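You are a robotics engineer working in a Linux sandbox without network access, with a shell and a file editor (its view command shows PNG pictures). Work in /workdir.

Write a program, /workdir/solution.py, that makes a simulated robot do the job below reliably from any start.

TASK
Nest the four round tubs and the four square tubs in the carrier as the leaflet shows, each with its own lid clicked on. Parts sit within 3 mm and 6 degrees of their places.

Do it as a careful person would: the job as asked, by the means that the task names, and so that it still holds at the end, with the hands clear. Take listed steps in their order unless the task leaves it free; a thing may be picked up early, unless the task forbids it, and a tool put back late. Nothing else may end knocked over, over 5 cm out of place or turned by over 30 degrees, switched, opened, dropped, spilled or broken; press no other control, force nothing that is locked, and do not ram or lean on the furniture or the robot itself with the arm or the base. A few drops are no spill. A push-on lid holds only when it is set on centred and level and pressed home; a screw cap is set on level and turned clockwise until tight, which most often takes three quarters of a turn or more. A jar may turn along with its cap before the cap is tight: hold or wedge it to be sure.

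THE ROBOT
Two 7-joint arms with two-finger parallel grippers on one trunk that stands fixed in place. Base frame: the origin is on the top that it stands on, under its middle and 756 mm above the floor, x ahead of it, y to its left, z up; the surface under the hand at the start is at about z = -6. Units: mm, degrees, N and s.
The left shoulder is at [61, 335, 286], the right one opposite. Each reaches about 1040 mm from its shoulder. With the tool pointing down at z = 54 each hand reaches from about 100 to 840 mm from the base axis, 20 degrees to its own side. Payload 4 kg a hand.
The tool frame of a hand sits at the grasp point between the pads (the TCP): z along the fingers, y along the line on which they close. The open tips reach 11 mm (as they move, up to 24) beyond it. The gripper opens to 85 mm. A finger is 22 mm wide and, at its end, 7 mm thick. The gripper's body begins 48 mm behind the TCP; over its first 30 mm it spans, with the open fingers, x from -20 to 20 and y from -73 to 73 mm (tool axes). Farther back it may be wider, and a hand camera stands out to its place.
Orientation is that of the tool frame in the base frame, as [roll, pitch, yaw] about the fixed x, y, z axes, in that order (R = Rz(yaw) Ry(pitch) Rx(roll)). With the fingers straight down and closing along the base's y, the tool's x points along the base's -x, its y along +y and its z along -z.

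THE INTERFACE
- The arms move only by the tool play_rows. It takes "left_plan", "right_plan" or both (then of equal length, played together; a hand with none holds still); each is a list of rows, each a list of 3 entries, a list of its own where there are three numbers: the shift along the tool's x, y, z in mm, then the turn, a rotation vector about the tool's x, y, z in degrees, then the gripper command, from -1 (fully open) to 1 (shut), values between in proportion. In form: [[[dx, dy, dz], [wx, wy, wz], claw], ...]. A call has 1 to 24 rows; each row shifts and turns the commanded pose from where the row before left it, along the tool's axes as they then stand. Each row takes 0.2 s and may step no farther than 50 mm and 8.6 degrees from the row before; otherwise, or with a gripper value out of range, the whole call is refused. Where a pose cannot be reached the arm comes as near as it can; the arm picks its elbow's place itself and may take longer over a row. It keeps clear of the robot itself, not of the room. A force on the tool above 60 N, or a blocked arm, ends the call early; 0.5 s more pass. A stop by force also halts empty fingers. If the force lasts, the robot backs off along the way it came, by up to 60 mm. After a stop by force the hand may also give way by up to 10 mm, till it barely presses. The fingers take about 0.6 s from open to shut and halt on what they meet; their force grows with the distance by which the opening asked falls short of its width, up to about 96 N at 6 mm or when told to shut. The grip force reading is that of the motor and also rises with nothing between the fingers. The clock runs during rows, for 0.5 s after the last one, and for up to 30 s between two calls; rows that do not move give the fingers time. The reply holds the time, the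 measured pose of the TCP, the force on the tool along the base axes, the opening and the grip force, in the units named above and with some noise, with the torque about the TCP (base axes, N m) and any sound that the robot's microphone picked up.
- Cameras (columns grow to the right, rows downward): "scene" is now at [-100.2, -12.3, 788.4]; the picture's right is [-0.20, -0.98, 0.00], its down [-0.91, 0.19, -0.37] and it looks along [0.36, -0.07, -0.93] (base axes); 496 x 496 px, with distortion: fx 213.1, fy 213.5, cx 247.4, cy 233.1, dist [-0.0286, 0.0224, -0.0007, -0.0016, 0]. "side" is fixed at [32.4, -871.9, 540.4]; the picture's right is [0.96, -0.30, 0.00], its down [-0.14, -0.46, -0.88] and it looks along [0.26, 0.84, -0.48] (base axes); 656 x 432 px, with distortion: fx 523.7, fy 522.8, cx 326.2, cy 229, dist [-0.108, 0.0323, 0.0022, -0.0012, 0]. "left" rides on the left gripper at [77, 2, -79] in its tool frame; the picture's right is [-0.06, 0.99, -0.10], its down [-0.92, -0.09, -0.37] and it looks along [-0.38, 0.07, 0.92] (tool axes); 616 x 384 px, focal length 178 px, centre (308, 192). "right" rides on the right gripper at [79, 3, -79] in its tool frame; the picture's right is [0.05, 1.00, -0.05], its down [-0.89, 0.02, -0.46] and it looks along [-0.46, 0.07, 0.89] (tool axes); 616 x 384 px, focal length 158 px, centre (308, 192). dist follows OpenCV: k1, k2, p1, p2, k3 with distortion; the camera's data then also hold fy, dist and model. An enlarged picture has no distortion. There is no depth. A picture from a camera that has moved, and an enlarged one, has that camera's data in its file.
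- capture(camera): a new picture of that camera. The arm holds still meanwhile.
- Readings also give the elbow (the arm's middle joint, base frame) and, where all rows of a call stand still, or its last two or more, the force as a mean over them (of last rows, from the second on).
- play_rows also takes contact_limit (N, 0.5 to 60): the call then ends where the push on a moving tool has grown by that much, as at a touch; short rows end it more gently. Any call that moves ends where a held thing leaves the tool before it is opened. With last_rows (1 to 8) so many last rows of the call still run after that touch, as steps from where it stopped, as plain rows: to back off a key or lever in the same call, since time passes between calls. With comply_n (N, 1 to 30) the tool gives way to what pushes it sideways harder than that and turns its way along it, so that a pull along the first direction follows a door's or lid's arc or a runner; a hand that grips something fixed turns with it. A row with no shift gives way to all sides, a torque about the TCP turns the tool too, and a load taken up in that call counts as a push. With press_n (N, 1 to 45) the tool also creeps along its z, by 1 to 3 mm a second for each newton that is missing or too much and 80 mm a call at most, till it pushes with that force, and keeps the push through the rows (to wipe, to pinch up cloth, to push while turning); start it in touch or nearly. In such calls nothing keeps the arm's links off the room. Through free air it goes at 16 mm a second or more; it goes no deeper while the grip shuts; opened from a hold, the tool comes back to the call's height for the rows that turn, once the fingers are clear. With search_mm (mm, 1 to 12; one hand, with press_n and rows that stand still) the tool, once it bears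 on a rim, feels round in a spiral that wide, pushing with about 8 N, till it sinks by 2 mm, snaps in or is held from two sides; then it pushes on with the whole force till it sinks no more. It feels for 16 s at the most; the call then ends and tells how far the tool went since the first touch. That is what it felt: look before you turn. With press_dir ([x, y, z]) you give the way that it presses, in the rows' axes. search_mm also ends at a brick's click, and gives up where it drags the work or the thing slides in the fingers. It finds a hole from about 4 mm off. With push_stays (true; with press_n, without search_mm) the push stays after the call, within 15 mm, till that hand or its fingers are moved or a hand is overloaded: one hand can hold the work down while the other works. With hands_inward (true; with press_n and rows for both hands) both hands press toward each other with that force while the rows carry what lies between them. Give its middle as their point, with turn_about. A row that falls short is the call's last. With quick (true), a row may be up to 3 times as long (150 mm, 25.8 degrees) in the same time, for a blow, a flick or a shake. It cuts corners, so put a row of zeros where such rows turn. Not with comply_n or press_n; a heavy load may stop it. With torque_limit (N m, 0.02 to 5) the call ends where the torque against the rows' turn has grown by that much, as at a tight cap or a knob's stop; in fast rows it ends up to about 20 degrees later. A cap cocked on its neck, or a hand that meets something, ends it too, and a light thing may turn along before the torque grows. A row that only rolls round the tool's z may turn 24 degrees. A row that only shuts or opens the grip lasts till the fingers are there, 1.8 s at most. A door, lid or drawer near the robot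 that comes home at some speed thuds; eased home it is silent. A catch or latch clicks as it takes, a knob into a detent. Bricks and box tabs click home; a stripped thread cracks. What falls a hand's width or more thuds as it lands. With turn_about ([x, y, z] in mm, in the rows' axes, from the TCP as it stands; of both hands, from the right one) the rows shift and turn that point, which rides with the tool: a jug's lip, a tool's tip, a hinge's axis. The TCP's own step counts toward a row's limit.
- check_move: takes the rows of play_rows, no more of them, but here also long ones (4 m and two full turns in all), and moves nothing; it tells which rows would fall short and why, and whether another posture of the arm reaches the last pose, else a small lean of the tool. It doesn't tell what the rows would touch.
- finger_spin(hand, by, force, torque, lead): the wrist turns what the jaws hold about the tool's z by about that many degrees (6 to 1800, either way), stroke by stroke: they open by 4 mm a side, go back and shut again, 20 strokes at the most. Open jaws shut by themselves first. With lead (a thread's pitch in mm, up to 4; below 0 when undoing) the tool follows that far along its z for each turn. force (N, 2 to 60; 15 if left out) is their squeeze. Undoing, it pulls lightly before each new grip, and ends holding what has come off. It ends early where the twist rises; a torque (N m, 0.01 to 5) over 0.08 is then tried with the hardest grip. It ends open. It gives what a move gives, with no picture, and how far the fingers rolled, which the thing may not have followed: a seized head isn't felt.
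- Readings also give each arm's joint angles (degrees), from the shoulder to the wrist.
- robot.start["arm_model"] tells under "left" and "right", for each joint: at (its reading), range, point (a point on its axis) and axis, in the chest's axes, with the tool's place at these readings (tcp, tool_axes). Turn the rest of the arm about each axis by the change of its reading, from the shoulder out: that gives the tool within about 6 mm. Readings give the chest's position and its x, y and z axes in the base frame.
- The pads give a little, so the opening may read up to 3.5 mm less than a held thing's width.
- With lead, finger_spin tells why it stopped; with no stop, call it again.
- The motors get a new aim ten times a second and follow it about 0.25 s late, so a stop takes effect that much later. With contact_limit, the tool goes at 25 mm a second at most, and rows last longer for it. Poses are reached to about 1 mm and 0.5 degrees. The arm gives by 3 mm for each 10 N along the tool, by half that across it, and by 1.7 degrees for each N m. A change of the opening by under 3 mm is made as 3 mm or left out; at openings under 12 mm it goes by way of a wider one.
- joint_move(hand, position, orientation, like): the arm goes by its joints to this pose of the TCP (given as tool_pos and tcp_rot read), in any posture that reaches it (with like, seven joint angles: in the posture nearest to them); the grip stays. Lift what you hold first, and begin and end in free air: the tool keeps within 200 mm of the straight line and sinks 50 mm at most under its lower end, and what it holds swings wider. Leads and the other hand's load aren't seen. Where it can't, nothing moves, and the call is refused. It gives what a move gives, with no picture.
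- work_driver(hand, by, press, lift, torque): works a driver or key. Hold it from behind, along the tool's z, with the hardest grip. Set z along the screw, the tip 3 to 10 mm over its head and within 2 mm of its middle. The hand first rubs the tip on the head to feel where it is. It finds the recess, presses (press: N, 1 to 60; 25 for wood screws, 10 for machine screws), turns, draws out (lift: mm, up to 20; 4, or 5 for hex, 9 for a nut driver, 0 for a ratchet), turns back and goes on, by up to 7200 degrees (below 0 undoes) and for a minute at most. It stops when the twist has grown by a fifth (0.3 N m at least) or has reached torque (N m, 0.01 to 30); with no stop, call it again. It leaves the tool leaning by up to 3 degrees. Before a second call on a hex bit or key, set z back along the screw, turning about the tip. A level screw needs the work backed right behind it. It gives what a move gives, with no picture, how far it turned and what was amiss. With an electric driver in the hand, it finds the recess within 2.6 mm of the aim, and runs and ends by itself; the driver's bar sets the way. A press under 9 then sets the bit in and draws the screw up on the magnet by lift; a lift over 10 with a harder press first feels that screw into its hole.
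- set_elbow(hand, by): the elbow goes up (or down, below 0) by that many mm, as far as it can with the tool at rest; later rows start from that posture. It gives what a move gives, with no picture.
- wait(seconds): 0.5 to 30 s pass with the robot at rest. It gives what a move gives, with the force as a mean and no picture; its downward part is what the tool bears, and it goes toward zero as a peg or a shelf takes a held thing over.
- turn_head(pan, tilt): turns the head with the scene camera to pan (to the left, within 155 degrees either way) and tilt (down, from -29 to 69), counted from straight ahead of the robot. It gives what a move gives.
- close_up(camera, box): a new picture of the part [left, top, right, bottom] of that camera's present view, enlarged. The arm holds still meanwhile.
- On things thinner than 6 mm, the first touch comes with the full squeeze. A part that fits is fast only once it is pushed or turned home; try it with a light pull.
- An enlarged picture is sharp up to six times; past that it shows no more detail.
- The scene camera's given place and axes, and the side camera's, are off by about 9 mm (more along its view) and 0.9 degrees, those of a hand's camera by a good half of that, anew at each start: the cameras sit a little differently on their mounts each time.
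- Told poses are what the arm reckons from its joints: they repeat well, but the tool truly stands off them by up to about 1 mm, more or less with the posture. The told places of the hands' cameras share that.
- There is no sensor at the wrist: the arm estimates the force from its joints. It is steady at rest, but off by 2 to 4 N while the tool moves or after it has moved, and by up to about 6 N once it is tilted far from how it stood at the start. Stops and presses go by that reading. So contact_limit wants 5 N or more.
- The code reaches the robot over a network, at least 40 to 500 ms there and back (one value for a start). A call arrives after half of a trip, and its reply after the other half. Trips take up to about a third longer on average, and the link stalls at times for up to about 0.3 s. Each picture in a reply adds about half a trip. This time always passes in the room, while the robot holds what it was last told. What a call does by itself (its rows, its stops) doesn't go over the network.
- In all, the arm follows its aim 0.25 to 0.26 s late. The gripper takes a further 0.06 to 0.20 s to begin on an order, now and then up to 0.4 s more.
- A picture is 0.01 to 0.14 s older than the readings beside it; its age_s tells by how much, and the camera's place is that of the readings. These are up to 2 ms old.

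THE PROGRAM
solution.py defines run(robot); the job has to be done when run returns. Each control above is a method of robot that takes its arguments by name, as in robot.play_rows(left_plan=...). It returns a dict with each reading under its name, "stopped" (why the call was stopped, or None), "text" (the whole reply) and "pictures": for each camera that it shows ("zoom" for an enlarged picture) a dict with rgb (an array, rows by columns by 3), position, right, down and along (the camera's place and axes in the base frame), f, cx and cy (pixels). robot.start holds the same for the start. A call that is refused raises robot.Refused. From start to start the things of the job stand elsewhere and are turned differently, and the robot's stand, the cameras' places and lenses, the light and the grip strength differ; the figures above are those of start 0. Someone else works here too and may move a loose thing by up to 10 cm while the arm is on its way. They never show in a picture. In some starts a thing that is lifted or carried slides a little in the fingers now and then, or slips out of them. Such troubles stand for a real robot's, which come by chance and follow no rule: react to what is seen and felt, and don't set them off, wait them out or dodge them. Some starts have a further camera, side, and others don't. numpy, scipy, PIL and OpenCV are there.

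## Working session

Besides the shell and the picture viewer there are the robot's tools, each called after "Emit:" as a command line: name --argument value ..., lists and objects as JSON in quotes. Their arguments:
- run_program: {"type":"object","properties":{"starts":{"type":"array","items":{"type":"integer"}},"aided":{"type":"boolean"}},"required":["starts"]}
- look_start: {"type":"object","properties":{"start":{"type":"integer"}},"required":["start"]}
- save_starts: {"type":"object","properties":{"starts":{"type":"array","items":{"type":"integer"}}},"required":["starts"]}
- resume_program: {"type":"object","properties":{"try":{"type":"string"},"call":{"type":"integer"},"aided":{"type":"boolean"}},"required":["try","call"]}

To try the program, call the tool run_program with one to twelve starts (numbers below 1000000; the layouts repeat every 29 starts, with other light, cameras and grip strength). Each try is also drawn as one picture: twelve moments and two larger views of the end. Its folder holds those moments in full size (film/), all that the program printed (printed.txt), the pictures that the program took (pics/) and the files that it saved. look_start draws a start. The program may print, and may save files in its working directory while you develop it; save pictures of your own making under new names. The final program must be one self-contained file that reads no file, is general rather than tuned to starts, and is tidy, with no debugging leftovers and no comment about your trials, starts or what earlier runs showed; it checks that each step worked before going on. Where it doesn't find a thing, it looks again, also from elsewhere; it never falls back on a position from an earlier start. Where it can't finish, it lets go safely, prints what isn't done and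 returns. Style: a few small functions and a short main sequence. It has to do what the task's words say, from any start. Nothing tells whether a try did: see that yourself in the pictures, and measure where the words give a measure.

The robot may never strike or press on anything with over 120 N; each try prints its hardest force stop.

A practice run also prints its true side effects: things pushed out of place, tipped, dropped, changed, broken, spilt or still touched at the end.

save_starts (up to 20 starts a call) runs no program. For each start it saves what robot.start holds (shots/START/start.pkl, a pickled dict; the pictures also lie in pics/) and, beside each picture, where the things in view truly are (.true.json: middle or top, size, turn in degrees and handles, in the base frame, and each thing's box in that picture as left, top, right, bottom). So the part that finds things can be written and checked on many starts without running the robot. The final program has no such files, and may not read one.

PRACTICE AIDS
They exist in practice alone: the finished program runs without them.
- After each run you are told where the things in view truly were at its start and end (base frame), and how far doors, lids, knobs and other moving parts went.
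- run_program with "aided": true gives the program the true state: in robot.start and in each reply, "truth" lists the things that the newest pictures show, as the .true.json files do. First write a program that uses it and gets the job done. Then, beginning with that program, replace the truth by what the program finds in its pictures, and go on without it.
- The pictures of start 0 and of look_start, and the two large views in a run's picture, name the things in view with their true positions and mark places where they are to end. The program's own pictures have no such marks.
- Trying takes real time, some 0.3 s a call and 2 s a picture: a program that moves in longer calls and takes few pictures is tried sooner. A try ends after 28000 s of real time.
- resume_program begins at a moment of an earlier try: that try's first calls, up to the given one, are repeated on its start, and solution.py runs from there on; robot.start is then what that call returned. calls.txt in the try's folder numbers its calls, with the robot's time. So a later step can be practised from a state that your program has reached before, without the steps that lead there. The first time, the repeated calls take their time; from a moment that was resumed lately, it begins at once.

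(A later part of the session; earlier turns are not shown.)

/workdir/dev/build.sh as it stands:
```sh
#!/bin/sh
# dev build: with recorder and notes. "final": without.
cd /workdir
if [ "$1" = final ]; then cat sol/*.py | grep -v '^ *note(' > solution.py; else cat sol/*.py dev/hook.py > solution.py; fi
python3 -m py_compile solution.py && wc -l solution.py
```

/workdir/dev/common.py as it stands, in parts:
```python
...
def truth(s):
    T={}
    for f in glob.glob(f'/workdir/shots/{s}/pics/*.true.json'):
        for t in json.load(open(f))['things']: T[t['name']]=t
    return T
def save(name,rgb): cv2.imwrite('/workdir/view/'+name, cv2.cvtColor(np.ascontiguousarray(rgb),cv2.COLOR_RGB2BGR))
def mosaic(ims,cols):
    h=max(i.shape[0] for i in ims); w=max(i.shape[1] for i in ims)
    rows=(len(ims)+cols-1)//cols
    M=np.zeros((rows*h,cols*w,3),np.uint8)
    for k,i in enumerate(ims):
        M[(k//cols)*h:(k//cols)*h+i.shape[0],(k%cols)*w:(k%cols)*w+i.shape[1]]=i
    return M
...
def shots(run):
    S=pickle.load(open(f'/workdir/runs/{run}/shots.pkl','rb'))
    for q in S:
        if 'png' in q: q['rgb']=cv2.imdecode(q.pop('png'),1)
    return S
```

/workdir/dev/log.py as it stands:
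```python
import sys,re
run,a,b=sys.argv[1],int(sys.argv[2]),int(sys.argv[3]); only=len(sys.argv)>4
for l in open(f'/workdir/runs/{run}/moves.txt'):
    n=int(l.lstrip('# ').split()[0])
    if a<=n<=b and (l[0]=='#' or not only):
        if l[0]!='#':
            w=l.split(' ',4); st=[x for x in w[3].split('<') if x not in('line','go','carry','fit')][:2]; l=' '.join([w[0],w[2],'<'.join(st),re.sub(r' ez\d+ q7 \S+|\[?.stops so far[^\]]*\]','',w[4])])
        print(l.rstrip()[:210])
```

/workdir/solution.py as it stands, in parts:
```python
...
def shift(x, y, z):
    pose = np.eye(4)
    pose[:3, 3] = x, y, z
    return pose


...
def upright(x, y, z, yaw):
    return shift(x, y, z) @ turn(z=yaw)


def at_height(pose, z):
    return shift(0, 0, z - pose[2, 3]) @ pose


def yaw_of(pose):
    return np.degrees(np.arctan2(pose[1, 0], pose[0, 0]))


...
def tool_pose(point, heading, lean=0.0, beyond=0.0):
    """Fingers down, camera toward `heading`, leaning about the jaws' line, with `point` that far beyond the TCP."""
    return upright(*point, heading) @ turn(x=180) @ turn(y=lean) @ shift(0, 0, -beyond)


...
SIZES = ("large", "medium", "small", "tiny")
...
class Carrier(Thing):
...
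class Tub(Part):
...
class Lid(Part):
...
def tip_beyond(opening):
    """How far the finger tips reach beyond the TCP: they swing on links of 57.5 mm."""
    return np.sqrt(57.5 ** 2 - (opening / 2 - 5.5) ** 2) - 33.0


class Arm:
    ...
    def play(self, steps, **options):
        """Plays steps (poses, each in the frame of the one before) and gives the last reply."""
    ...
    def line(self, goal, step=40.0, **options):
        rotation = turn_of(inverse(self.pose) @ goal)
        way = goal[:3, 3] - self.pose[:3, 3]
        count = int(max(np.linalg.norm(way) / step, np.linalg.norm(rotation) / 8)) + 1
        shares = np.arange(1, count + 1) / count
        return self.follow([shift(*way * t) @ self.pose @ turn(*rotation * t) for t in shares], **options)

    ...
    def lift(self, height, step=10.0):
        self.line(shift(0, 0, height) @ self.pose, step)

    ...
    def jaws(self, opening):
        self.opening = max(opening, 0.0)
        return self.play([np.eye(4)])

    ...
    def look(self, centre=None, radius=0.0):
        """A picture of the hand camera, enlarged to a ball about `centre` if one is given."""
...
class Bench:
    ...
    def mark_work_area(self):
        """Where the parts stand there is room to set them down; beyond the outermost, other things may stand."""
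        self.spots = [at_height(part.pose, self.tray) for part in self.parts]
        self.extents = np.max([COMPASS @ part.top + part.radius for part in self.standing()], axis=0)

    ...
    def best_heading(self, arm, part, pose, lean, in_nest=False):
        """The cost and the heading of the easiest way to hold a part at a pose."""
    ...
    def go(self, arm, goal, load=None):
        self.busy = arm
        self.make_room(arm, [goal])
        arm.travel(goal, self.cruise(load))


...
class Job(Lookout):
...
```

```bash
cd /workdir && mkdir -p exp && cat > exp/base.py <<'EOF'

def make(name,scale=1):
    if 'carrier' in name: t=Carrier()
    else:
        a,b,c=name.split(); t=Tub(SIZES.index(a),b=='square'); t=t if c=='tub' else Lid(t)
    t.scale=scale; return t
def tpose(t,th): return upright(*t['centre'][:2],(t['centre'][2]+sum(t['foot_top_z']))/3-th.height*th.scale/2,t['yaw'])
def true_scale(T):
    ss=np.arange(.88,1.12,.0002); ok=np.zeros(len(ss))
    for n,t in T.items():
        if not n.endswith(('tub','carrier')): continue
        th=make(n); nom=[228,114,24] if 'carrier' in n else [2*th.half,2*th.half,th.height]
        for a,b in zip(nom,t['size']): ok+=abs(a*ss-b)<=.501
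    return ss[ok==ok.max()].mean()
def aided_job(robot):
    J=Job(robot); T=robot.truth; s=true_scale(T)
    for t in J.parts+[J.carrier]:
        t.scale=s; k='tub carrier' if t is J.carrier else t.name
        if k in T: t.pose=tpose(T[k],t)
    J.table=J.carrier.pose[2,3]; J.tray=np.mean([t.pose[2,3] for t in J.tubs])
    J.parts=[p for p in J.parts if p.pose is not None]
    for p in J.parts: p.pose=at_height(p.pose,J.tray)
    J.mark_work_area()
    for a in J.arms: a.jaws(0)
    return J
EOF
cat > dev/exp.sh <<'EOF'
#!/bin/sh
cd /workdir; cat sol/*.py exp/base.py exp/$1.py dev/hook.py > solution.py; python3 -m py_compile solution.py && echo built $1
EOF
chmod +x dev/exp.sh
cat > exp/grip1.py <<'EOF'
def run(robot):
    J=aided_job(robot); print('scale %.3f'%J.carrier.scale)
    for part in J.tubs[4:]:
        part.diagonal=False
        cost,heading,arm=min(((*J.best_heading(a,part,part.pose,0),a) for a in J.arms),key=lambda o:o[0])
        if cost==np.inf: continue
        rel=heading-yaw_of(part.pose); contact=part.holding-4; loose=max(contact-7,0)
        arm.jaws(loose); J.go(arm,shift(0,0,40)@part.grip(part.pose,heading)); print(part.name,'contact %.1f'%contact)
        for bite in (10,14,18):
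            out=[]
            for over in (0,1.5,3,5):
                t=robot.truth[part.name]
                if t['tilt']>5: break
                part.pose=at_height(tpose(t,part),J.tray)
                h=yaw_of(part.pose)+rel if part.square else heading
                grip=tool_pose(part.top,h,0,tip_beyond(contact)-bite)
                arm.line(shift(0,0,bite+4)@grip); arm.line(grip,8); arm.jaws(contact+over); w=arm.width-contact-over
                if over in (0,3,5) and bite in (10,18): arm.look(part.top,part.radius+4)
                arm.lift(14); z0=robot.truth[part.name]['centre'][2]-t['centre'][2]
                res='x'
                if z0>5:
                    arm.play([shift(x,y,z) for x,y,z in [(0,0,-60),(0,0,60),(0,0,-60),(0,0,60),(0,0,0),(8,0,0),(-16,0,0),(16,0,0),(-8,0,0)]+[(0,0,0)]*12],quick=True)
                    u=robot.truth[part.name]; res='%.0f'%(arm.pose[2,3]-grip[2,3]-u['centre'][2]+t['centre'][2])+('t%d'%u['tilt'] if u['tilt']>1 else '')
                    arm.line(shift(0,0,t['centre'][2]-u['centre'][2]+.5)@arm.pose,8)
                arm.jaws(loose); out.append('%s/w%.1f'%(res,w))
            print(' ',bite,*out)
        arm.lift(60)
EOF
dev/exp.sh grip1
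```

```text
built grip1
```

Emit:
run_program --starts '[0,1,2,9,13]' --aided true

```text
start 0: the program ran to its end; ended at 555 s after 372 calls; force stops 0; side effects: none; picture: runs/012_start0/film.png
truly, at the start (base frame, mm): tub carrier middle [335.0, -76.0, 6.0], turned -31.0 degrees; tiny round tub middle [425.0, -454.0, 28.0], turned -17.0 degrees; small round tub middle [431.0, -261.0, 38.0], turned -29.0 degrees; medium round tub middle [312.0, -266.0, 47.0], turned 97.0 degrees; large round tub middle [221.0, -281.0, 57.0], turned -105.0 degrees; tiny square tub middle [312.0, -441.0, 28.0], turned 135.0 degrees; small square tub middle [428.0, 115.0, 38.0], turned -44.0 degrees; medium square tub middle [340.0, 134.0, 47.0], turned -174.0 degrees; large square tub middle [235.0, 136.0, 57.0], turned 5.0 degrees; tiny round lid middle [324.0, 325.0, 26.0], turned 125.0 degrees; small round lid middle [432.0, -334.0, 26.0], turned -82.0 degrees; medium round lid middle [352.0, -370.0, 26.0], turned 75.0 degrees; large round lid middle [240.0, -389.0, 26.0], turned -7.0 degrees; tiny square lid middle [427.0, 289.0, 26.0], turned -88.0 degrees; small square lid middle [447.0, 212.0, 26.0], turned 165.0 degrees; medium square lid middle [340.0, 237.0, 26.0], turned -81.0 degrees
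truly, at the end (base frame, mm): tub carrier middle [335.0, -76.0, 6.0], turned -31.0 degrees; tiny round tub middle [426.0, -456.0, 28.0], turned -16.0 degrees; small round tub middle [430.0, -265.0, 38.0], turned -23.0 degrees; medium round tub middle [312.0, -266.0, 47.0], turned 97.0 degrees; large round tub middle [221.0, -281.0, 57.0], turned -105.0 degrees; tiny square tub middle [313.0, -441.0, 28.0], turned 133.0 degrees; small square tub middle [425.0, 128.0, 38.0], turned -33.0 degrees; medium square tub middle [338.0, 133.0, 47.0], turned -176.0 degrees; large square tub middle [235.0, 136.0, 57.0], turned 5.0 degrees; tiny round lid middle [324.0, 325.0, 26.0], turned 125.0 degrees; small round lid middle [432.0, -334.0, 26.0], turned -82.0 degrees; medium round lid middle [352.0, -370.0, 26.0], turned 75.0 degrees; large round lid middle [240.0, -389.0, 26.0], turned -7.0 degrees; tiny square lid middle [427.0, 289.0, 26.0], turned -88.0 degrees; small square lid middle [447.0, 212.0, 26.0], turned 165.0 degrees; medium square lid middle [340.0, 237.0, 26.0], turned -81.0 degrees
scale 1.001
small round tub contact 22.4
  10 x/w-0.4 14/w-0.2 -1/w-0.6 -2/w0.2
  14 -4t2/w0.0 -3t2/w-0.2 -2/w0.2 -3/w0.2
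  18 -3t2/w0.0 -4t2/w0.2 -4t2/w-0.6 -2/w0.2
small square tub contact 24.1
  10 x/w-0.4 -1/w-0.4 0/w-0.3 14/w0.5
  14 1/w0.3 -0/w-0.4 1/w0.1 0/w0.1
  18 x/w-0.4 1/w0.0 -1/w0.1 -1/w0.1
tiny round tub contact 5.5
  10 x/w0.5 -0/w0.5 0/w-1.0 1/w0.3
  14 0/w-0.3 -1/w0.5 -1/w-1.0 -1/w0.3
  18 x/w-1.1 0/w1.1 0/w-1.0 1/w0.3
tiny square tub contact 8.0
  10 x/w0.1 1/w0.1 -0/w-0.2 0/w-0.3
  14 0/w-0.5 -0/w0.1 2/w-0.2 1/w-0.3
  18 1/w-0.5 0/w0.1 -1/w-0.2 1/w-0.3
END 243.2z16 345.5z-61 220.9z13 330.0z-45 261.5z10 322.3z-28 432.6z7 373.6z-12 283.6z16a36 242.7z13a35 345.2z-45a40 237.0z10 323.6z-28a16 343.0z7a-16 396.7z-12a33
real 602 cpu 1 pics 26

start 1: the program ran to its end; ended at 644 s after 368 calls; force stops 0; side effects: none; picture: runs/012_start1/film.png
truly, at the start (base frame, mm): tub carrier middle [325.0, 194.0, 6.0], turned 90.0 degrees; tiny round tub middle [362.0, -187.0, 28.0], turned -143.0 degrees; small round tub middle [395.0, 17.0, 38.0], turned -126.0 degrees; medium round tub middle [291.0, 8.0, 48.0], turned -68.0 degrees; large round tub middle [193.0, -10.0, 58.0], turned -52.0 degrees; tiny square tub middle [467.0, 665.0, 28.0], turned 154.0 degrees; small square tub middle [483.0, 477.0, 38.0], turned -123.0 degrees; medium square tub middle [376.0, 469.0, 48.0], turned -131.0 degrees; large square tub middle [269.0, 473.0, 58.0], turned -4.0 degrees; tiny round lid middle [375.0, 669.0, 25.0], turned 90.0 degrees; small round lid middle [474.0, 584.0, 25.0], turned 63.0 degrees; medium round lid middle [295.0, -100.0, 25.0], turned 104.0 degrees; large round lid middle [172.0, -119.0, 25.0], turned 61.0 degrees; tiny square lid middle [288.0, -213.0, 25.0], turned 34.0 degrees; small square lid middle [387.0, -112.0, 25.0],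 turned -171.0 degrees; medium square lid middle [377.0, 581.0, 25.0], turned 177.0 degrees
truly, at the end (base frame, mm): tub carrier middle [325.0, 194.0, 6.0], turned 90.0 degrees; tiny round tub middle [360.0, -187.0, 28.0], turned -144.0 degrees; small round tub middle [389.0, 19.0, 38.0], turned -125.0 degrees; medium round tub middle [291.0, 8.0, 48.0], turned -68.0 degrees; large round tub middle [193.0, -10.0, 58.0], turned -52.0 degrees; tiny square tub middle [468.0, 669.0, 28.0], turned 157.0 degrees; small square tub middle [477.0, 483.0, 38.0], turned -126.0 degrees; medium square tub middle [376.0, 469.0, 48.0], turned -131.0 degrees; large square tub middle [269.0, 473.0, 58.0], turned -4.0 degrees; tiny round lid middle [375.0, 669.0, 25.0], turned 90.0 degrees; small round lid middle [474.0, 584.0, 25.0], turned 63.0 degrees; medium round lid middle [295.0, -100.0, 25.0], turned 104.0 degrees; large round lid middle [172.0, -119.0, 25.0], turned 61.0 degrees; tiny square lid middle [288.0, -213.0, 25.0], turned 34.0 degrees; small square lid middle [387.0, -112.0, 25.0], turned -171.0 degrees; medium square lid middle [377.0, 581.0, 25.0], turned 177.0 degrees
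scale 1.038
small round tub contact 24.3
  10 x/w-0.3 -0/w-0.6 1/w-0.5 -1/w0.3
  14 -0/w0.1 -1/w-1.4 0/w-0.5 1/w-0.1
  18 -0/w-0.3 -0/w-1.0 0/w-0.9 -0/w-0.9
small square tub contact 25.9
  10 x/w0.1 -0/w-0.6 -1/w-0.5 13/w0.3
  14 -0/w-0.3 -0/w-0.2 0/w-0.9 -0/w-0.5
  18 -1/w-0.3 -0/w-1.0 -1/w-0.9 -0/w-0.1
tiny round tub contact 6.9
  10 x/w-0.9 x/w-0.4 -1/w-1.1 -0/w-0.7
  14 x/w-0.9 -0/w-1.6 -0/w-0.7 0/w-0.3
  18 x/w-0.9 1/w-1.6 -0/w-0.7 -0/w-0.7
tiny square tub contact 9.3
  10 x/w-0.1 x/w-0.4 -0/w-0.7 0/w-0.7
  14 -1/w-0.5 1/w-0.8 1/w-0.7 -0/w-0.7
  18 1/w-0.9 1/w-0.8 -1/w-1.1 1/w-0.3
END 195.9z16 296.3z-65 131.2z13 236.7z-48 132.3z10 473.3z-31 323.6z7 536.6z-14 226.8z16a-4 221.7z13a-41 331.8z-48a-3 275.5z10a-36 370.5z-31a9 439.7z7a-23 467.7z-14a34
real 682 cpu 1 pics 26

start 2: the program ran to its end; ended at 431 s after 252 calls; force stops 0; side effects: none; picture: runs/012_start2/film.png
truly, at the start (base frame, mm): tub carrier middle [286.0, 257.0, 8.0], turned -19.0 degrees; tiny round tub middle [351.0, -165.0, 32.0], turned -31.0 degrees; small round tub middle [151.0, 465.0, 42.0], turned -36.0 degrees; medium round tub middle [227.0, 486.0, 51.0], turned -63.0 degrees; large round tub middle [355.0, 522.0, 61.0], turned 144.0 degrees; tiny square tub middle [222.0, 681.0, 32.0], turned 93.0 degrees; small square tub middle [199.0, 4.0, 42.0], turned 11.0 degrees; medium square tub middle [306.0, 16.0, 51.0], turned -123.0 degrees; large square tub middle [426.0, 42.0, 61.0], turned 105.0 degrees; tiny round lid middle [109.0, 653.0, 29.0], turned 172.0 degrees; small round lid middle [247.0, -72.0, 29.0], turned -34.0 degrees; medium round lid middle [333.0, -84.0, 29.0], turned 24.0 degrees; large round lid middle [313.0, 659.0, 29.0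], turned 64.0 degrees; tiny square lid middle [268.0, -156.0, 29.0], turned 40.0 degrees; small square lid middle [129.0, 546.0, 29.0], turned 80.0 degrees; medium square lid middle [217.0, 575.0, 29.0], turned 3.0 degrees
truly, at the end (base frame, mm): tub carrier middle [286.0, 257.0, 8.0], turned -19.0 degrees; tiny round tub middle [375.0, -163.0, 32.0], turned -60.0 degrees; small round tub middle [151.0, 465.0, 42.0], turned -36.0 degrees; medium round tub middle [227.0, 486.0, 51.0], turned -63.0 degrees; large round tub middle [355.0, 522.0, 61.0], turned 144.0 degrees; tiny square tub middle [221.0, 682.0, 32.0], turned 92.0 degrees; small square tub middle [208.0, 7.0, 42.0], turned 9.0 degrees; medium square tub middle [306.0, 16.0, 51.0], turned -123.0 degrees; large square tub middle [426.0, 42.0, 61.0], turned 105.0 degrees; tiny round lid middle [109.0, 653.0, 29.0], turned 172.0 degrees; small round lid middle [247.0, -72.0, 29.0], turned -34.0 degrees; medium round lid middle [333.0, -84.0, 29.0], turned 24.0 degrees; large round lid middle [313.0, 659.0, 29.0], turned 64.0 degrees; tiny square lid middle [268.0, -156.0, 29.0], turned 40.0 degrees; small square lid middle [129.0, 546.0, 29.0], turned 80.0 degrees; medium square lid middle [217.0, 575.0, 29.0], turned 3.0 degrees
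scale 1.018
small square tub contact 24.9
  10 x/w-0.1 1/w0.3 14/w-0.4 14/w-0.2
  14 x/w-0.1 0/w0.1 -0/w0.2 -0/w0.1
  18 0/w0.2 -0/w0.1 -0/w-0.4 0/w-0.2
tiny round tub contact 6.2
  10 x/w-0.3 14/w-0.9 2/w0.5 1/w-0.4
  14 x/w-0.3 1/w-0.1 0/w0.5 0/w-0.4
! 162 275.4 r jaws [351.2,-164.2,68.5] [179.6,-0.1,89.0] F[-1.3,-0.4,3.1] w0.0 ez659 q7 70  ['stopped in row 1 (right hand): the held thing left the tool; the commanded pose is now the measured one']
  18 15t10/w-1.1
tiny square tub contact 8.6
  10 x/w0.3 x/w-0.1 1/w-0.0 0/w0.4
  14 x/w-1.0 -0/w-0.4 0/w-0.0 1/w0.4
  18 -0/w0.6 0/w-0.4 0/w-0.0 1/w-0.1
END 275.5z17 391.8z-62 210.2z14 374.0z-45 205.4z12 348.2z-29 461.9z9 396.4z-12 213.8z17a34 224.8z14a-14 358.9z-45a22 266.6z12a28 373.7z-29a9 459.8z9a21 400.8z-12a-31
real 493 cpu 1 pics 18

start 9: the program ran to its end; ended at 503 s after 281 calls; force stops 0; side effects: none; picture: runs/012_start9/film.png
truly, at the start (base frame, mm): tub carrier middle [276.0, 31.0, 2.0], turned -116.0 degrees; tiny round tub middle [325.0, 432.0, 24.0], turned 21.0 degrees; small round tub middle [215.0, 258.0, 34.0], turned 97.0 degrees; medium round tub middle [336.0, 240.0, 43.0], turned 166.0 degrees; large round tub middle [422.0, 275.0, 52.0], turned -174.0 degrees; tiny square tub middle [196.0, 406.0, 24.0], turned 95.0 degrees; small square tub middle [235.0, -200.0, 34.0], turned 27.0 degrees; medium square tub middle [351.0, -170.0, 43.0], turned 98.0 degrees; large square tub middle [454.0, -142.0, 52.0], turned -68.0 degrees; tiny round lid middle [389.0, -356.0, 22.0], turned -50.0 degrees; small round lid middle [210.0, 337.0, 22.0], turned 63.0 degrees; medium round lid middle [365.0, -281.0, 22.0], turned 11.0 degrees; large round lid middle [479.0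, -281.0, 22.0], turned -23.0 degrees; tiny square lid middle [283.0, -363.0, 22.0], turned -3.0 degrees; small square lid middle [270.0, -284.0, 22.0], turned 106.0 degrees; medium square lid middle [306.0, 354.0, 22.0], turned -90.0 degrees
truly, at the end (base frame, mm): tub carrier middle [276.0, 31.0, 2.0], turned -116.0 degrees; tiny round tub middle [317.0, 429.0, 24.0], turned 22.0 degrees; small round tub middle [217.0, 251.0, 34.0], turned 101.0 degrees; medium round tub middle [336.0, 240.0, 43.0], turned 166.0 degrees; large round tub middle [422.0, 275.0, 52.0], turned -174.0 degrees; tiny square tub middle [196.0, 406.0, 24.0], turned 95.0 degrees; small square tub middle [259.0, -205.0, 34.0], turned 27.0 degrees; medium square tub middle [351.0, -170.0, 43.0], turned 98.0 degrees; large square tub middle [454.0, -142.0, 52.0], turned -68.0 degrees; tiny round lid middle [389.0, -356.0, 22.0], turned -50.0 degrees; small round lid middle [210.0, 337.0, 22.0], turned 63.0 degrees; medium round lid middle [365.0, -281.0, 22.0], turned 11.0 degrees; large round lid middle [479.0, -281.0, 22.0], turned -23.0 degrees; tiny square lid middle [283.0, -363.0, 22.0], turned -3.0 degrees; small square lid middle [270.0, -284.0, 22.0], turned 106.0 degrees; medium square lid middle [306.0, 354.0, 22.0], turned -90.0 degrees
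scale 0.964
small round tub contact 20.4
  10 x/w-0.4 1/w-0.3 1/w-0.3 0/w-0.2
  14 1/w-0.1 0/w-0.3 -0/w0.3 1/w-0.2
  18 1/w-0.4 0/w0.2 -0/w0.3 1/w-0.2
small square tub contact 22.1
  10 x/w-0.0 x/w0.3 -1/w-0.4 1/w-0.6
  14 1/w0.3 -1/w0.3 1/w-0.4 -0/w0.5
  18 -0/w0.3 -0/w0.3 0/w-0.4 0/w0.5
tiny round tub contact 4.1
  10 x/w-0.2 14/w0.1 0/w0.4 13/w0.8
  14 x/w-0.2 0/w-1.7 0/w-1.9 -0/w0.8
  18 x/w-0.5 -0/w-1.7 -1/w0.2 -0/w-0.3
END 229.6z16 403.3z-59 163.6z13 367.2z-43 189.7z11 271.9z-27 349.0z7 445.4z-11 236.9z16a-42 181.1z13a34 376.3z-43a26 186.7z11a-37 266.2z-27a42 428.1z7a31 346.0z-11a23
real 524 cpu 1 pics 20

start 13: the program ran to its end; ended at 538 s after 281 calls; force stops 0; side effects: none; picture: runs/012_start13/film.png
truly, at the start (base frame, mm): tub carrier middle [340.0, -91.0, 6.0], turned -5.0 degrees; tiny round tub middle [161.0, -461.0, 29.0], turned -66.0 degrees; small round tub middle [241.0, 184.0, 39.0], turned 141.0 degrees; medium round tub middle [353.0, 159.0, 48.0], turned -66.0 degrees; large round tub middle [436.0, 133.0, 57.0], turned -175.0 degrees; tiny square tub middle [281.0, -503.0, 29.0], turned -36.0 degrees; small square tub middle [181.0, -267.0, 39.0], turned -13.0 degrees; medium square tub middle [290.0, -254.0, 48.0], turned 84.0 degrees; large square tub middle [391.0, -306.0, 57.0], turned 135.0 degrees; tiny round lid middle [367.0, 383.0, 27.0], turned 165.0 degrees; small round lid middle [254.0, 263.0, 27.0], turned 162.0 degrees; medium round lid middle [353.0, 297.0, 27.0], turned 148.0 degrees; large round lid middle [384.0, -433.0, 27.0], turned -98.0 degrees; tiny square lid middle [270.0, 365.0, 27.0], turned 127.0 degrees; small square lid middle [172.0, -379.0, 27.0], turned 131.0 degrees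; medium square lid middle [283.0, -378.0, 27.0], turned 80.0 degrees
truly, at the end (base frame, mm): tub carrier middle [340.0, -91.0, 6.0], turned -5.0 degrees; tiny round tub middle [161.0, -461.0, 29.0], turned -66.0 degrees; small round tub middle [269.0, 153.0, 39.0], turned 141.0 degrees; medium round tub middle [353.0, 159.0, 48.0], turned -66.0 degrees; large round tub middle [436.0, 133.0, 57.0], turned -175.0 degrees; tiny square tub middle [284.0, -506.0, 29.0], turned -32.0 degrees; small square tub middle [180.0, -265.0, 39.0], turned -14.0 degrees; medium square tub middle [290.0, -254.0, 48.0], turned 84.0 degrees; large square tub middle [391.0, -306.0, 57.0], turned 135.0 degrees; tiny round lid middle [367.0, 383.0, 27.0], turned 165.0 degrees; small round lid middle [254.0, 263.0, 27.0], turned 162.0 degrees; medium round lid middle [353.0, 297.0, 27.0], turned 148.0 degrees; large round lid middle [384.0, -433.0, 27.0], turned -98.0 degrees; tiny square lid middle [270.0, 365.0, 27.0], turned 127.0 degrees; small square lid middle [172.0, -379.0, 27.0], turned 131.0 degrees; medium square lid middle [283.0, -378.0, 27.0], turned 80.0 degrees
scale 0.930
small round tub contact 18.6
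  10 x/w0.2 14/w-0.5 1/w-0.0 0/w-0.4
  14 x/w-0.3 1/w-0.1 -0/w-0.5 1/w-0.4
  18 x/w-0.5 0/w-0.5 1/w-0.5 -1/w0.1
small square tub contact 20.4
  10 x/w-0.0 1t2/w-0.3 -0/w-0.6 -0/w-0.6
  14 0/w-0.0 1/w-0.3 1/w-0.2 1/w-0.2
  18 -1/w-0.4 0/w-0.8 1/w-0.2 2/w-0.6
tiny square tub contact 5.5
  10 x/w0.5 -1/w0.6 -0/w-0.9 -1/w0.3
  14 -1/w-0.3 -0/w0.6 -1/w-0.9 1/w0.3
  18 -0/w-0.7 -0/w0.6 -0/w-0.9 -1/w-0.1
END 265.1z18 359.9z-55 254.0z16 389.0z-40 240.1z13 351.0z-24 395.3z9 476.1z-9 210.4z18a-40 188.8z16 303.0z-40a-5 272.0z13a-9 359.2z-24a-44 424.6z9a-27 476.7z-9a42
real 595 cpu 1 pics 20
```

```bash
cd /workdir && python3 - <<'EOF'
import sys; sys.path.insert(0,'dev')
from common import *
S=shots('012_start0'); print([(q['call'],q['part'],q['width']) for q in S[2:]])
ims=[np.clip(q['rgb']*1.2,0,255).astype(np.uint8) for q in [S[8],S[10],S[13],S[22]]]
save('a.png',mosaic(ims,2))
EOF
```

```text
[(13, None, 22.0), (26, None, 24.8), (34, None, 27.6), (70, None, 22.4), (85, None, 24.8), (93, None, 27.6), (106, None, 23.7), (119, None, 26.8), (127, None, 29.6), (163, None, 23.7), (176, None, 27.2), (184, None, 29.2), (196, None, 6.0), (209, None, 7.5), (217, None, 10.8), (253, None, 4.4), (266, None, 7.5), (274, None, 10.8), (287, None, 8.1), (300, None, 10.8), (308, None, 12.7), (344, None, 7.5), (359, None, 10.8), (367, None, 12.7)]
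```

View /workdir/view/a.png

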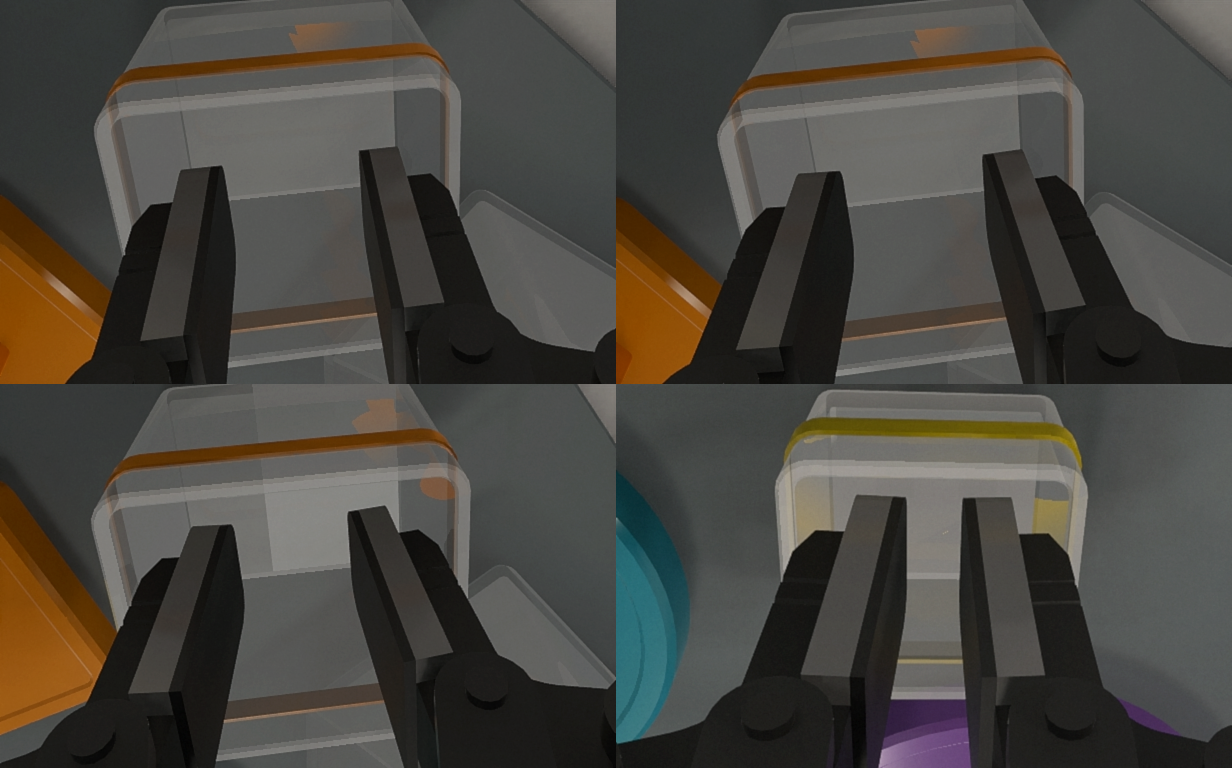

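```bash
cd /workdir && python3 dev/log.py 011_start13 305 420 | cut -c1-190
```

```text
# 305 held tiny square tub 0.54 0.54 1.46 [-0.1,-0.9,-0.3] at[280.2,-505.1,52.7] ERR[-0.8,-1.1,-0.3] a-0.5
306 r travel<peer [281.1,-504.1,156.0] [-180,0,8.7] F[0.8,-0.3,-0.6] w9.7 ([281,-504,129.0],-36,0)
307 r travel<peer [335.4,-144.3,155.3] [180,0.2,40.3] F[-0.1,0.3,-0.6] w9.7 ([335,-144,128.0],-5,0)
# 308 nest large square tub 0.63 -0.53 at[394.4,-95.2,38.9] ERR[0.4,-1.2,-0.1] a-0.4
# 308 nest medium square tub 0.69 -0.06 at[394.7,-94.7,32.6] ERR[0.7,-0.7,-0.4] a-0.2
# 308 nest small square tub 0.76 -0.86 at[395.1,-95.5,26.4] ERR[1.1,-0.5,-0.6] a-0.4
# 309 held tiny square tub 0.52 0.53 0.36 [0.3,-0.6,0.2] at[335.7,-146.0,127.4] ERR[0.7,-1.0,-0.6] a0.7
310 r travel<put_in [393.8,-94,155.3] [-179.9,0.2,40.1] F[0.1,1.2,0.3] w9.7 ([393,-94,128.0],-5,0)
311 r settle<travel [394.3,-93.7,127.1] [-179.6,-0.4,40.2] F[0.1,0.7,-0.7] w9.7 ([394,-93,100.0],-5,0)
312 r settle<put_in [394.2,-94.2,121.8] [179.7,-0.5,40.1] F[0.3,0.5,-0.9] w9.7 ([394,-93,95.0],-5,0)
313 r settle<put_in [393.9,-92.9,121.5] [-179.9,-0.1,40.2] F[0.5,-0.7,-1.1] w9.7 ([394,-92,95.0],-5,0)
314 r settle<put_in [394,-94.1,123.0] [-179.9,-0.2,40.2] F[-0.5,0.3,-0.4] w9.7 ([394,-93,96.0],-5,0)
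315 r settle<put_in [394,-94.1,122.8] [-179.9,-0.2,40.7] F[0.2,0,-0.3] w9.7 ([394,-93,96.0],-4,0)
316 r lower<lower_freely [393.4,-93.2,49.8] [-180,-0.1,40.2] F[0.4,1,0.1] w9.7 ([393,-93,23.0],-5,0)
317 r settle<lower_freely [394.6,-93.6,51.3] [-179.6,-0.5,40.2] F[0.8,0.8,0.1] w9.7 ([394,-92,24.0],-5,0)
318 r settle<lower_freely [393.8,-93.3,51.2] [180,-0.2,40.1] F[1.5,0.7,-0.6] w9.7 ([394,-92,24.0],-5,0)
319 r lower<set_down [393.7,-94.2,48.7] [180,-0.1,40.1] F[1.6,0.5,0.7] w9.7 ([394,-93,21.0],-5,0)
320 r jaws<let_go [393.7,-94.1,48.7] [180,-0.2,40.1] F[1.6,0.6,0.8] w0.0 ([394,-93,20.0],-5,0)
321 r lift<let_go [394.1,-93.6,68.9] [180,-0.2,40.1] F[0.4,1.6,-0.6] w0.0 ([394,-93,20.0],-5,0)
322 r travel<peer [393.6,-94,138.0] [-179.9,-0.2,40.2] F[0.2,1.6,1.4] w0.0 ([394,-93,20.0],-5,0)
323 r travel<peer [335.9,-145.7,139.9] [-179.9,0.1,40.1] F[0.1,1.1,-0.2] w0.0 ([394,-93,20.0],-5,0)
# 324 nest large square tub 0.61 -0.61 at[394.6,-95.1,38.9] ERR[0.6,-1.1,-0.1] a-0.5
# 324 nest medium square tub 0.68 0.02 at[394.8,-94.6,32.6] ERR[0.8,-0.6,-0.4] a-0.2
# 324 nest small square tub 0.78 -0.65 at[395.2,-95.4,26.4] ERR[1.2,-0.4,-0.6] a-0.4
# 324 nest tiny square tub 0.39 -0.69 at[394.4,-94.0,20.1] ERR[0.4,-1.0,0.1] a0.4
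# 324 error medium square tub [0.2,0.4] 0.31
# 324 error small square tub [0.6,-0.3] 0.04
# 324 error tiny square tub [-0.3,1.0] -0.16
# 324 move tiny round tub 28.05 right -18 345.00 24.26 True
325 r jaws<pick_up [335.7,-145.6,139.7] [-179.9,0.3,40.1] F[0.1,0.9,-0.1] w0.0 ([161,-461,29.0],-66,0)
326 r travel<pick_up [165.8,-463.6,138.9] [-179.5,17.9,-14.8] F[0.8,1.8,-0.6] w0.0 ([161,-461,29.0],-66,0)
327 r settle<travel [164.9,-463.1,100.5] [179.8,18,-14.9] F[-0.1,1.7,1.6] w0.0 ([161,-461,29.0],-66,0)
# 328 see tiny round tub 0.88 at[160.3,-462.3,29.0] ERR[-0.7,-1.3,0.0]
329 r settle<pick_up [165.3,-463.7,77.8] [179.8,18,-14.9] F[-0.2,1.4,1.3] w0.0 ([161,-461,29.0],-66,0)
# 330 see tiny round tub 0.76 at[160.3,-462.3,29.2] ERR[-0.7,-1.3,0.2]
331 r settle<grasp [165.2,-463.6,73.2] [179.8,17.9,-15.3] F[0.9,1.3,1.4] w0.0 ([161,-461,29.0],-66,0)
332 r lower<lower_freely [165.9,-464.2,52.8] [-179.9,18.1,-14.9] F[-0.8,2.1,1.4] w0.0 ([161,-462,29.0],-66,0)
333 r settle<lower_freely [165,-463.2,53.0] [-179.9,18.1,-14.9] F[-0.4,2.1,1.0] w0.0 ([161,-462,29.0],-66,0)
334 r settle<lower_freely [166,-464,53.1] [-179.9,18,-14.9] F[1.5,1.6,0.6] w0.0 ([161,-462,29.0],-66,0)
335 r settle<lower_freely [164.8,-463.8,52.9] [-179.9,18.1,-14.9] F[1,1,0.4] w0.0 ([161,-462,29.0],-66,0)
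336 r settle<lower_freely [165.5,-463.5,53.6] [179.6,18,-15.0] F[0.9,1.6,-0.8] w0.0 ([161,-462,29.0],-66,0)
337 r jaws<grasp [165.4,-463.5,53.6] [179.6,18,-15.0] F[0.7,1.5,-0.5] w3.6 ([162,-463,30.0],-73,0)
338 r lift<pick_up [165.4,-462.9,78.6] [179.6,17.9,-15.1] F[0.8,1.8,-0.3] w3.6 ([162,-462,55.0],-73,0)
# 339 held tiny round tub 0.55 0.56 1.54 [1.3,-1.6,0.5] at[161.7,-463.4,54.7] ERR[-0.3,-1.4,-0.3]
340 r travel<put_aside [165.2,-463.7,156.2] [179.6,17.8,-15.0] F[-0.4,1,-0.2] w3.6 ([162,-463,132.0],-73,0)
341 r travel<put_aside [295.7,-251.6,155.8] [-179.8,17.9,24.2] F[0.9,0.6,0.8] w3.6 ([292,-253,132.0],-34,1)
342 r settle<travel [295.7,-253.9,102.0] [179.8,18.1,24.0] F[1.3,0.9,0.3] w3.6 ([292,-255,78.0],-34,0)
# 343 held tiny round tub 0.54 0.57 1.73 [0.9,0.7,0.7] at[293.9,-255.9,78.7] ERR[1.9,-0.9,0.7]
344 r lower<lower_freely [292.3,-251.8,54.2] [179.6,17.7,23.9] F[0,1.1,-0.2] w3.6 ([289,-253,30.0],-34,0)
345 r settle<lower_freely [292.3,-251.9,54.5] [179.6,17.7,23.9] F[0,1.1,-0.2] w3.6 ([289,-253,31.0],-34,0)
346 r lower<set_down [292.2,-253.1,53.2] [179.8,18.1,24.0] F[-0.6,2,4.7] w3.6 ([289,-254,29.0],-34,0)
347 r jaws<let_go [292.2,-253,50.9] [179.8,18.2,24.0] F[0.3,0.9,-0.2] w0.0 ([289,-254,29.0],-34,0)
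348 r lift<let_go [291.8,-253,71.1] [179.8,18.1,24.0] F[1,1,-1.2] w0.0 ([289,-254,29.0],-34,0)
# 348 move tiny round tub 2.34 left 0 293.94 191.48 False
349 r travel<make_room [292.2,-252.7,139.7] [179.8,18,23.9] F[0.3,1.9,0.2] w0.0 ([289,-254,29.0],-34,0)
350 r travel<make_room [191.2,-555.4,331.4] [179.9,0.2,-59.9] F[0.5,1.3,-0.7] w0.0 ([289,-254,29.0],-34,0)
351 l jaws<pick_up [319.9,329.6,331.0] [180,-0.2,0.0] F[1,-3.4,1.6] w0.0 ([289,-254,29.0],-34,0)
352 l travel<pick_up [288.9,-253.9,136.5] [180,0.3,-65.9] F[1.2,-2.4,1.7] w0.0 ([289,-254,29.0],-34,0)
353 l settle<travel [291.1,-255.8,105.2] [-180,0.1,-66.2] F[-0.8,-1,0.7] w0.0 ([289,-254,29.0],-34,0)
# 354 see tiny round tub 0.88 at[289.5,-253.5,29.3] ERR[0.5,0.5,0.3]
355 l settle<pick_up [289.1,-253.2,81.2] [-180,0,-66.2] F[-0.3,-2.6,0.3] w0.0 ([289,-254,29.0],-34,0)
# 356 see tiny round tub 0.73 at[289.5,-253.6,29.8] ERR[0.5,0.4,0.8]
357 l settle<grasp [289.4,-253.4,74.1] [-180,0.1,-66.2] F[1.6,-0.9,1.6] w0.0 ([289,-254,29.0],-34,0)
358 l lower<lower_freely [289.8,-254,56.5] [-180,0.1,-66.2] F[0.8,-2.8,1.9] w0.0 ([289,-254,29.0],-34,0)
359 l settle<lower_freely [289.9,-254.3,56.7] [-180,-0.5,-65.8] F[-0.4,-1.2,1.8] w0.0 ([289,-254,29.0],-34,0)
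360 l settle<lower_freely [289.1,-252.6,55.8] [179.9,0.3,-65.8] F[0.1,-1.8,0.9] w0.0 ([289,-254,29.0],-34,0)
361 l settle<lower_freely [289.7,-254.1,56.9] [-179.7,0,-66.3] F[0,-1.7,1.4] w0.0 ([289,-254,29.0],-34,0)
362 l settle<lower_freely [288.7,-254.1,55.4] [179.6,-0.2,-66.3] F[-0.8,-1.8,2.1] w0.0 ([289,-254,29.0],-34,0)
363 l jaws<grasp [289.2,-253.9,56.4] [179.6,-0.2,-66.3] F[-0.9,-1.9,2.1] w4.1 ([289,-254,30.0],-34,0)
364 l lift<pick_up [289,-253.3,80.3] [179.6,-0.2,-66.3] F[-0.7,-0.9,0.5] w4.1 ([289,-253,54.0],-34,0)
# 365 held tiny round tub 0.48 0.48 0.59 [0.9,0.1,0.7] at[289.6,-253.1,54.4] ERR[0.6,-0.1,0.4]
366 l travel<peer [288.7,-253.8,156.7] [179.7,-0.2,-66.2] F[0.3,-1.2,1.4] w4.1 ([289,-254,130.0],-34,0)
367 l travel<peer [363.7,-71.2,155.2] [179.9,-0.1,-168.5] F[-1.4,-3.5,1.4] w4.1 ([363,-71,129.0],-136,0)
# 368 nest large round tub 0.69 0.15 at[287.7,-86.0,38.9] ERR[0.7,-0.0,-0.1]
# 368 nest medium round tub 0.70 0.82 at[287.9,-86.3,32.7] ERR[-0.1,-0.3,-0.3]
# 368 nest small round tub 0.72 -0.35 at[287.5,-85.3,26.4] ERR[0.5,-0.3,-0.6]
# 369 held tiny round tub 0.46 0.46 2.87 [1.6,0.6,-0.7] at[365.4,-71.4,128.6] ERR[1.4,-0.4,-0.4]
370 l travel<put_in [286.9,-85.6,155.6] [-179.5,-2.6,-168.3] F[0.1,-1.8,1.6] w4.1 ([285,-86,129.0],-136,3)
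371 l settle<travel [287.9,-85.3,123.3] [-179.8,-3.2,-168.6] F[-2.2,-2.3,1.3] w4.1 ([286,-86,97.0],-136,3)
372 l settle<put_in [286.7,-86,119.7] [-179.5,-2.7,-168.6] F[-0.7,-2.2,2.3] w4.1 ([285,-86,93.0],-136,3)
373 l settle<put_in [287.7,-85.6,119.8] [-179.7,-3.2,-168.6] F[-1.4,-2.1,0.7] w4.1 ([286,-86,93.0],-136,3)
374 l lower<lower_freely [287.4,-86.2,54.2] [-179.6,-2.7,-168.6] F[1.5,-2.9,2.2] w4.1 ([286,-87,28.0],-136,3)
375 l settle<lower_freely [287,-85.2,53.5] [-179.7,-3.1,-168.1] F[0.8,-2.1,1.2] w4.1 ([285,-86,27.0],-136,3)
376 l jaws<let_go [286.7,-85.6,53.4] [-179.7,-2.9,-168.3] F[0.5,-2.1,2.5] w0.0 ([284,-86,20.0],-136,0)
377 l lift<let_go [287.5,-84.9,74.1] [-179.7,-2.9,-168.3] F[-1.2,-3.1,1.5] w0.0 ([284,-86,20.0],-136,0)
378 l travel<peer [286.9,-85.4,139.5] [-179.3,-2.9,-168.3] F[-0.2,-2.8,-1.6] w0.0 ([284,-86,20.0],-136,0)
379 l travel<peer [364.4,-69.5,138.2] [179.6,-0.2,-168.4] F[1,-2.2,1.9] w0.0 ([284,-86,20.0],-136,0)
# 380 nest large round tub 0.73 -0.05 at[287.3,-85.6,38.9] ERR[0.3,0.4,-0.1]
# 380 nest medium round tub 0.72 0.44 at[287.6,-85.9,32.7] ERR[0.6,0.1,-0.3]
# 380 nest small round tub 0.74 -0.26 at[287.2,-84.9,26.4] ERR[0.2,0.1,-0.6]
# 380 nest tiny round tub 0.47 -0.55 at[284.5,-86.6,20.1] ERR[0.5,-0.6,0.1]
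# 380 error medium round tub [0.3,-0.2] -0.00
# 380 error small round tub [-0.2,0.7] -0.00
# 380 error tiny round tub [-2.8,-1.2] -0.00
# 380 move tiny round lid 2.49 left 0 315.00 341.48 False
381 l jaws<pick_up [364.2,-70.5,139.1] [179.7,0,-168.4] F[0.7,-1.8,2.5] w23.9 ([367,383,27.0],165,0)
382 l travel<pick_up [372.2,384.8,137.4] [179.8,-0.3,-45.1] F[0.5,-1.6,0.0] w23.9 ([367,383,27.0],165,0)
383 l settle<travel [371,383.4,100.0] [180,0.2,-45.1] F[0.5,-0.5,2.1] w23.9 ([367,383,27.0],165,0)
# 384 see tiny round lid 0.88 at[367.8,383.5,27.2] ERR[0.8,0.5,0.2]
385 l settle<pick_up [368.2,383.7,79.2] [180,0.1,-45.1] F[1.2,-1.8,0.9] w23.9 ([367,383,27.0],165,0)
# 386 see tiny round lid 0.84 at[367.7,383.4,27.3] ERR[0.7,0.4,0.3]
387 l settle<grasp [366.9,383,69.5] [180,0.1,-45.1] F[0.9,-1.3,1.4] w23.9 ([367,383,27.0],165,0)
388 l settle<grasp [368.4,384.2,69.8] [-179.9,0.1,-44.6] F[1.2,-0.9,1.4] w23.9 ([367,383,27.0],165,0)
389 l settle<grasp [367.8,383.2,70.7] [-180,-0.6,-45.1] F[2.1,-1.4,0.7] w23.9 ([367,383,27.0],165,0)
390 l settle<grasp [367.1,383.4,69.4] [-179.9,0.1,-45.1] F[0.8,-2.2,1.2] w23.9 ([367,383,27.0],165,0)
391 l lower<lower_freely [367.5,383.2,53.9] [-179.9,0.1,-45.1] F[-0.2,-3.6,1.3] w23.9 ([367,383,27.0],165,0)
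392 l jaws<grasp [367.7,383.3,53.8] [-179.9,0.1,-45.1] F[-0.3,-3.6,1.5] w14.8 ([368,383,27.0],165,0)
393 l lift<pick_up [368.2,382.7,79.0] [-179.9,0.1,-45.1] F[-0.7,-1.6,0.4] w14.8 ([368,382,53.0],165,0)
# 394 held tiny round lid 0.61 0.60 1.44 [0.3,0.4,-0.0] at[368.5,383.2,52.5] ERR[0.5,1.2,-0.5]
395 l travel<peer [368,383.8,151.9] [179.8,0.1,-45.0] F[0.5,-1.3,1.0] w14.8 ([368,383,126.0],165,0)
396 l travel<peer [211.7,-62,149.3] [-179.8,0.1,-18.5] F[1.9,-2.1,0.4] w14.8 ([212,-62,123.0],-168,0)
# 397 nest large round tub 0.73 0.36 at[287.6,-86.8,38.9] ERR[0.6,-0.8,-0.1]
# 397 nest medium round tub 0.66 0.85 at[287.9,-86.7,32.7] ERR[0.9,-0.7,-0.3]
# 397 nest small round tub 0.65 -0.46 at[287.5,-85.3,26.4] ERR[0.5,-0.3,-0.6]
# 397 nest tiny round tub 0.49 -1.71 at[285.0,-86.7,20.1] ERR[1.0,-0.7,0.1]
# 398 held tiny round lid 0.59 0.58 1.85 [-0.2,-0.3,-0.1] at[211.6,-61.7,122.7] ERR[-0.4,0.3,-0.3]
399 l travel<put_in [286.1,-87.3,151.6] [-179.9,0.3,-18.5] F[0.8,-1.6,1.0] w14.8 ([286,-87,125.0],-168,0)
400 l settle<travel [284.9,-87,124.1] [-179.9,0.1,-18.5] F[1.3,-3.1,1.6] w14.8 ([285,-87,98.0],-168,0)
401 l settle<put_in [284.7,-87,118.5] [-179.9,0.1,-18.5] F[0.2,-3,2.6] w14.8 ([285,-87,92.0],-168,0)
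402 l settle<put_in [284.8,-87,118.7] [-179.9,0.1,-18.5] F[0.2,-3,2.6] w14.8 ([285,-87,92.0],-168,0)
403 l lower<lower_freely [285.5,-86.7,71.8] [-179.3,-0.2,-18.5] F[1.3,-3.5,0.7] w14.8 ([286,-86,45.0],-168,1)
404 l settle<lower_freely [284.8,-86.6,72.0] [-179.9,0.2,-18.5] F[0.7,-3.5,-0.6] w14.8 ([285,-86,46.0],-168,0)
405 l settle<lower_freely [285.4,-87.4,71.2] [-179.9,0.2,-18.5] F[0.8,-1.6,0.6] w14.8 ([286,-87,45.0],-168,0)
406 l settle<lower_freely [285.5,-87.2,72.3] [-179.9,0.2,-18.5] F[1,-0.6,0.5] w14.8 ([286,-87,46.0],-168,0)
407 l settle<lower_freely [284.5,-86.7,71.5] [-179.9,-0.2,-18.5] F[0.5,-1.9,1.5] w14.8 ([285,-87,45.0],-168,0)
408 l lower<set_down [285.7,-87.5,61.7] [-179.5,0.2,-18.5] F[-0.4,-0.5,6.2] w14.8 ([286,-87,35.0],-168,1) ['heard: snap']
# 408 touch [0.6,-0.5,-0.9]
409 l jaws<let_go [285.9,-87.7,62.2] [-179.6,0.2,-18.5] F[0.5,-0.3,0.6] w23.7 ([285,-89,36.0],-167,0)
410 l lift<let_go [285.7,-86.5,78.8] [-179.6,0.1,-18.5] F[0.6,-2.3,0.5] w23.7 ([285,-88,52.0],-167,0)
411 l travel<peer [284.7,-86.6,140.7] [-179.6,0.1,-18.5] F[-0.1,-2,-0.7] w23.7 ([284,-88,114.0],-167,0)
412 l travel<peer [214,-62.8,138.7] [179.9,0,-18.5] F[0,-1,-0.5] w23.7 ([213,-64,112.0],-167,0)
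# 413 nest large round tub 0.76 0.40 at[287.2,-86.8,38.9] ERR[0.2,-0.8,-0.1]
# 413 nest medium round tub 0.65 0.97 at[287.6,-86.8,32.7] ERR[0.6,-0.8,-0.3]
# 413 nest small round tub 0.11 2.87 at[279.3,-93.1,26.4] ERR[65.3,-31.1,-75.6]
# 413 TROUBLE tiny round lid the small round tub is not seen in its nest
414 l travel<make_room [319.1,330,330.6] [-179.7,0.1,0.1] F[0.3,-0.9,-0.3] w23.7 ([319,328,304.0],-149,0)
415 r travel<seek_carrier [302,-123.3,263.8] [179.7,0.3,40.6] F[2,1.3,0.6] w0.0 ([319,328,304.0],-149,0)
# 416 seek carrier 0.26 at[340.7,-89.9,6.3] ERR[0.7,1.1,0.3] a1.7
417 r travel<overviews [219.5,-128.3,264.7] [180,-0.1,51.2] F[0.1,1.7,0.6] w0.0 ([319,328,305.0],-149,0)
# 418 seek tiny round lid 0.05 at[349.6,-59.5,26.2] ERR[30.6,-387.5,-278.8]
419 r travel<overviews [388.2,-116.5,265.0] [180,0.1,33.2] F[1.1,0.4,0.2] w0.0 ([319,328,304.0],-149,0)
# 420 seek tiny round lid 0.05 at[558.0,-97.7,26.2] ERR[239.0,-425.7,-278.8]
```

```bash
cd /workdir && ls -la runs/011_start13 | head -20; sed -n 300,304p runs/011_start13/calls.txt | cut -c1-400
```

```text
total 76664
drwxr-xr-x  4 agent agent     4096 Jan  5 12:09 .
drwxr-xr-x 33 agent agent     4096 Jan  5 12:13 ..
-rw-r--r--  1 agent agent    18996 Jan  1  1970 calls.txt
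drwxr-xr-x  2 agent agent     4096 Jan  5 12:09 film
-rw-r--r--  1 agent agent  1007804 Jan  1  1970 film.png
-rw-r--r--  1 agent agent   110850 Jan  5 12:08 moves.txt
drwxr-xr-x  2 agent agent    20480 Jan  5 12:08 pics
-rw-r--r--  1 agent agent     1084 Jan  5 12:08 printed.txt
-rw-r--r--  1 agent agent 77249456 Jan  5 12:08 shots.pkl
-rw-r--r--  1 agent agent    59487 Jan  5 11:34 solution.py
300 532.3 s play_rows
301 533.6 s play_rows
302 535.4 s play_rows
303 536.8 s play_rows
304 538.4 s play_rows
```

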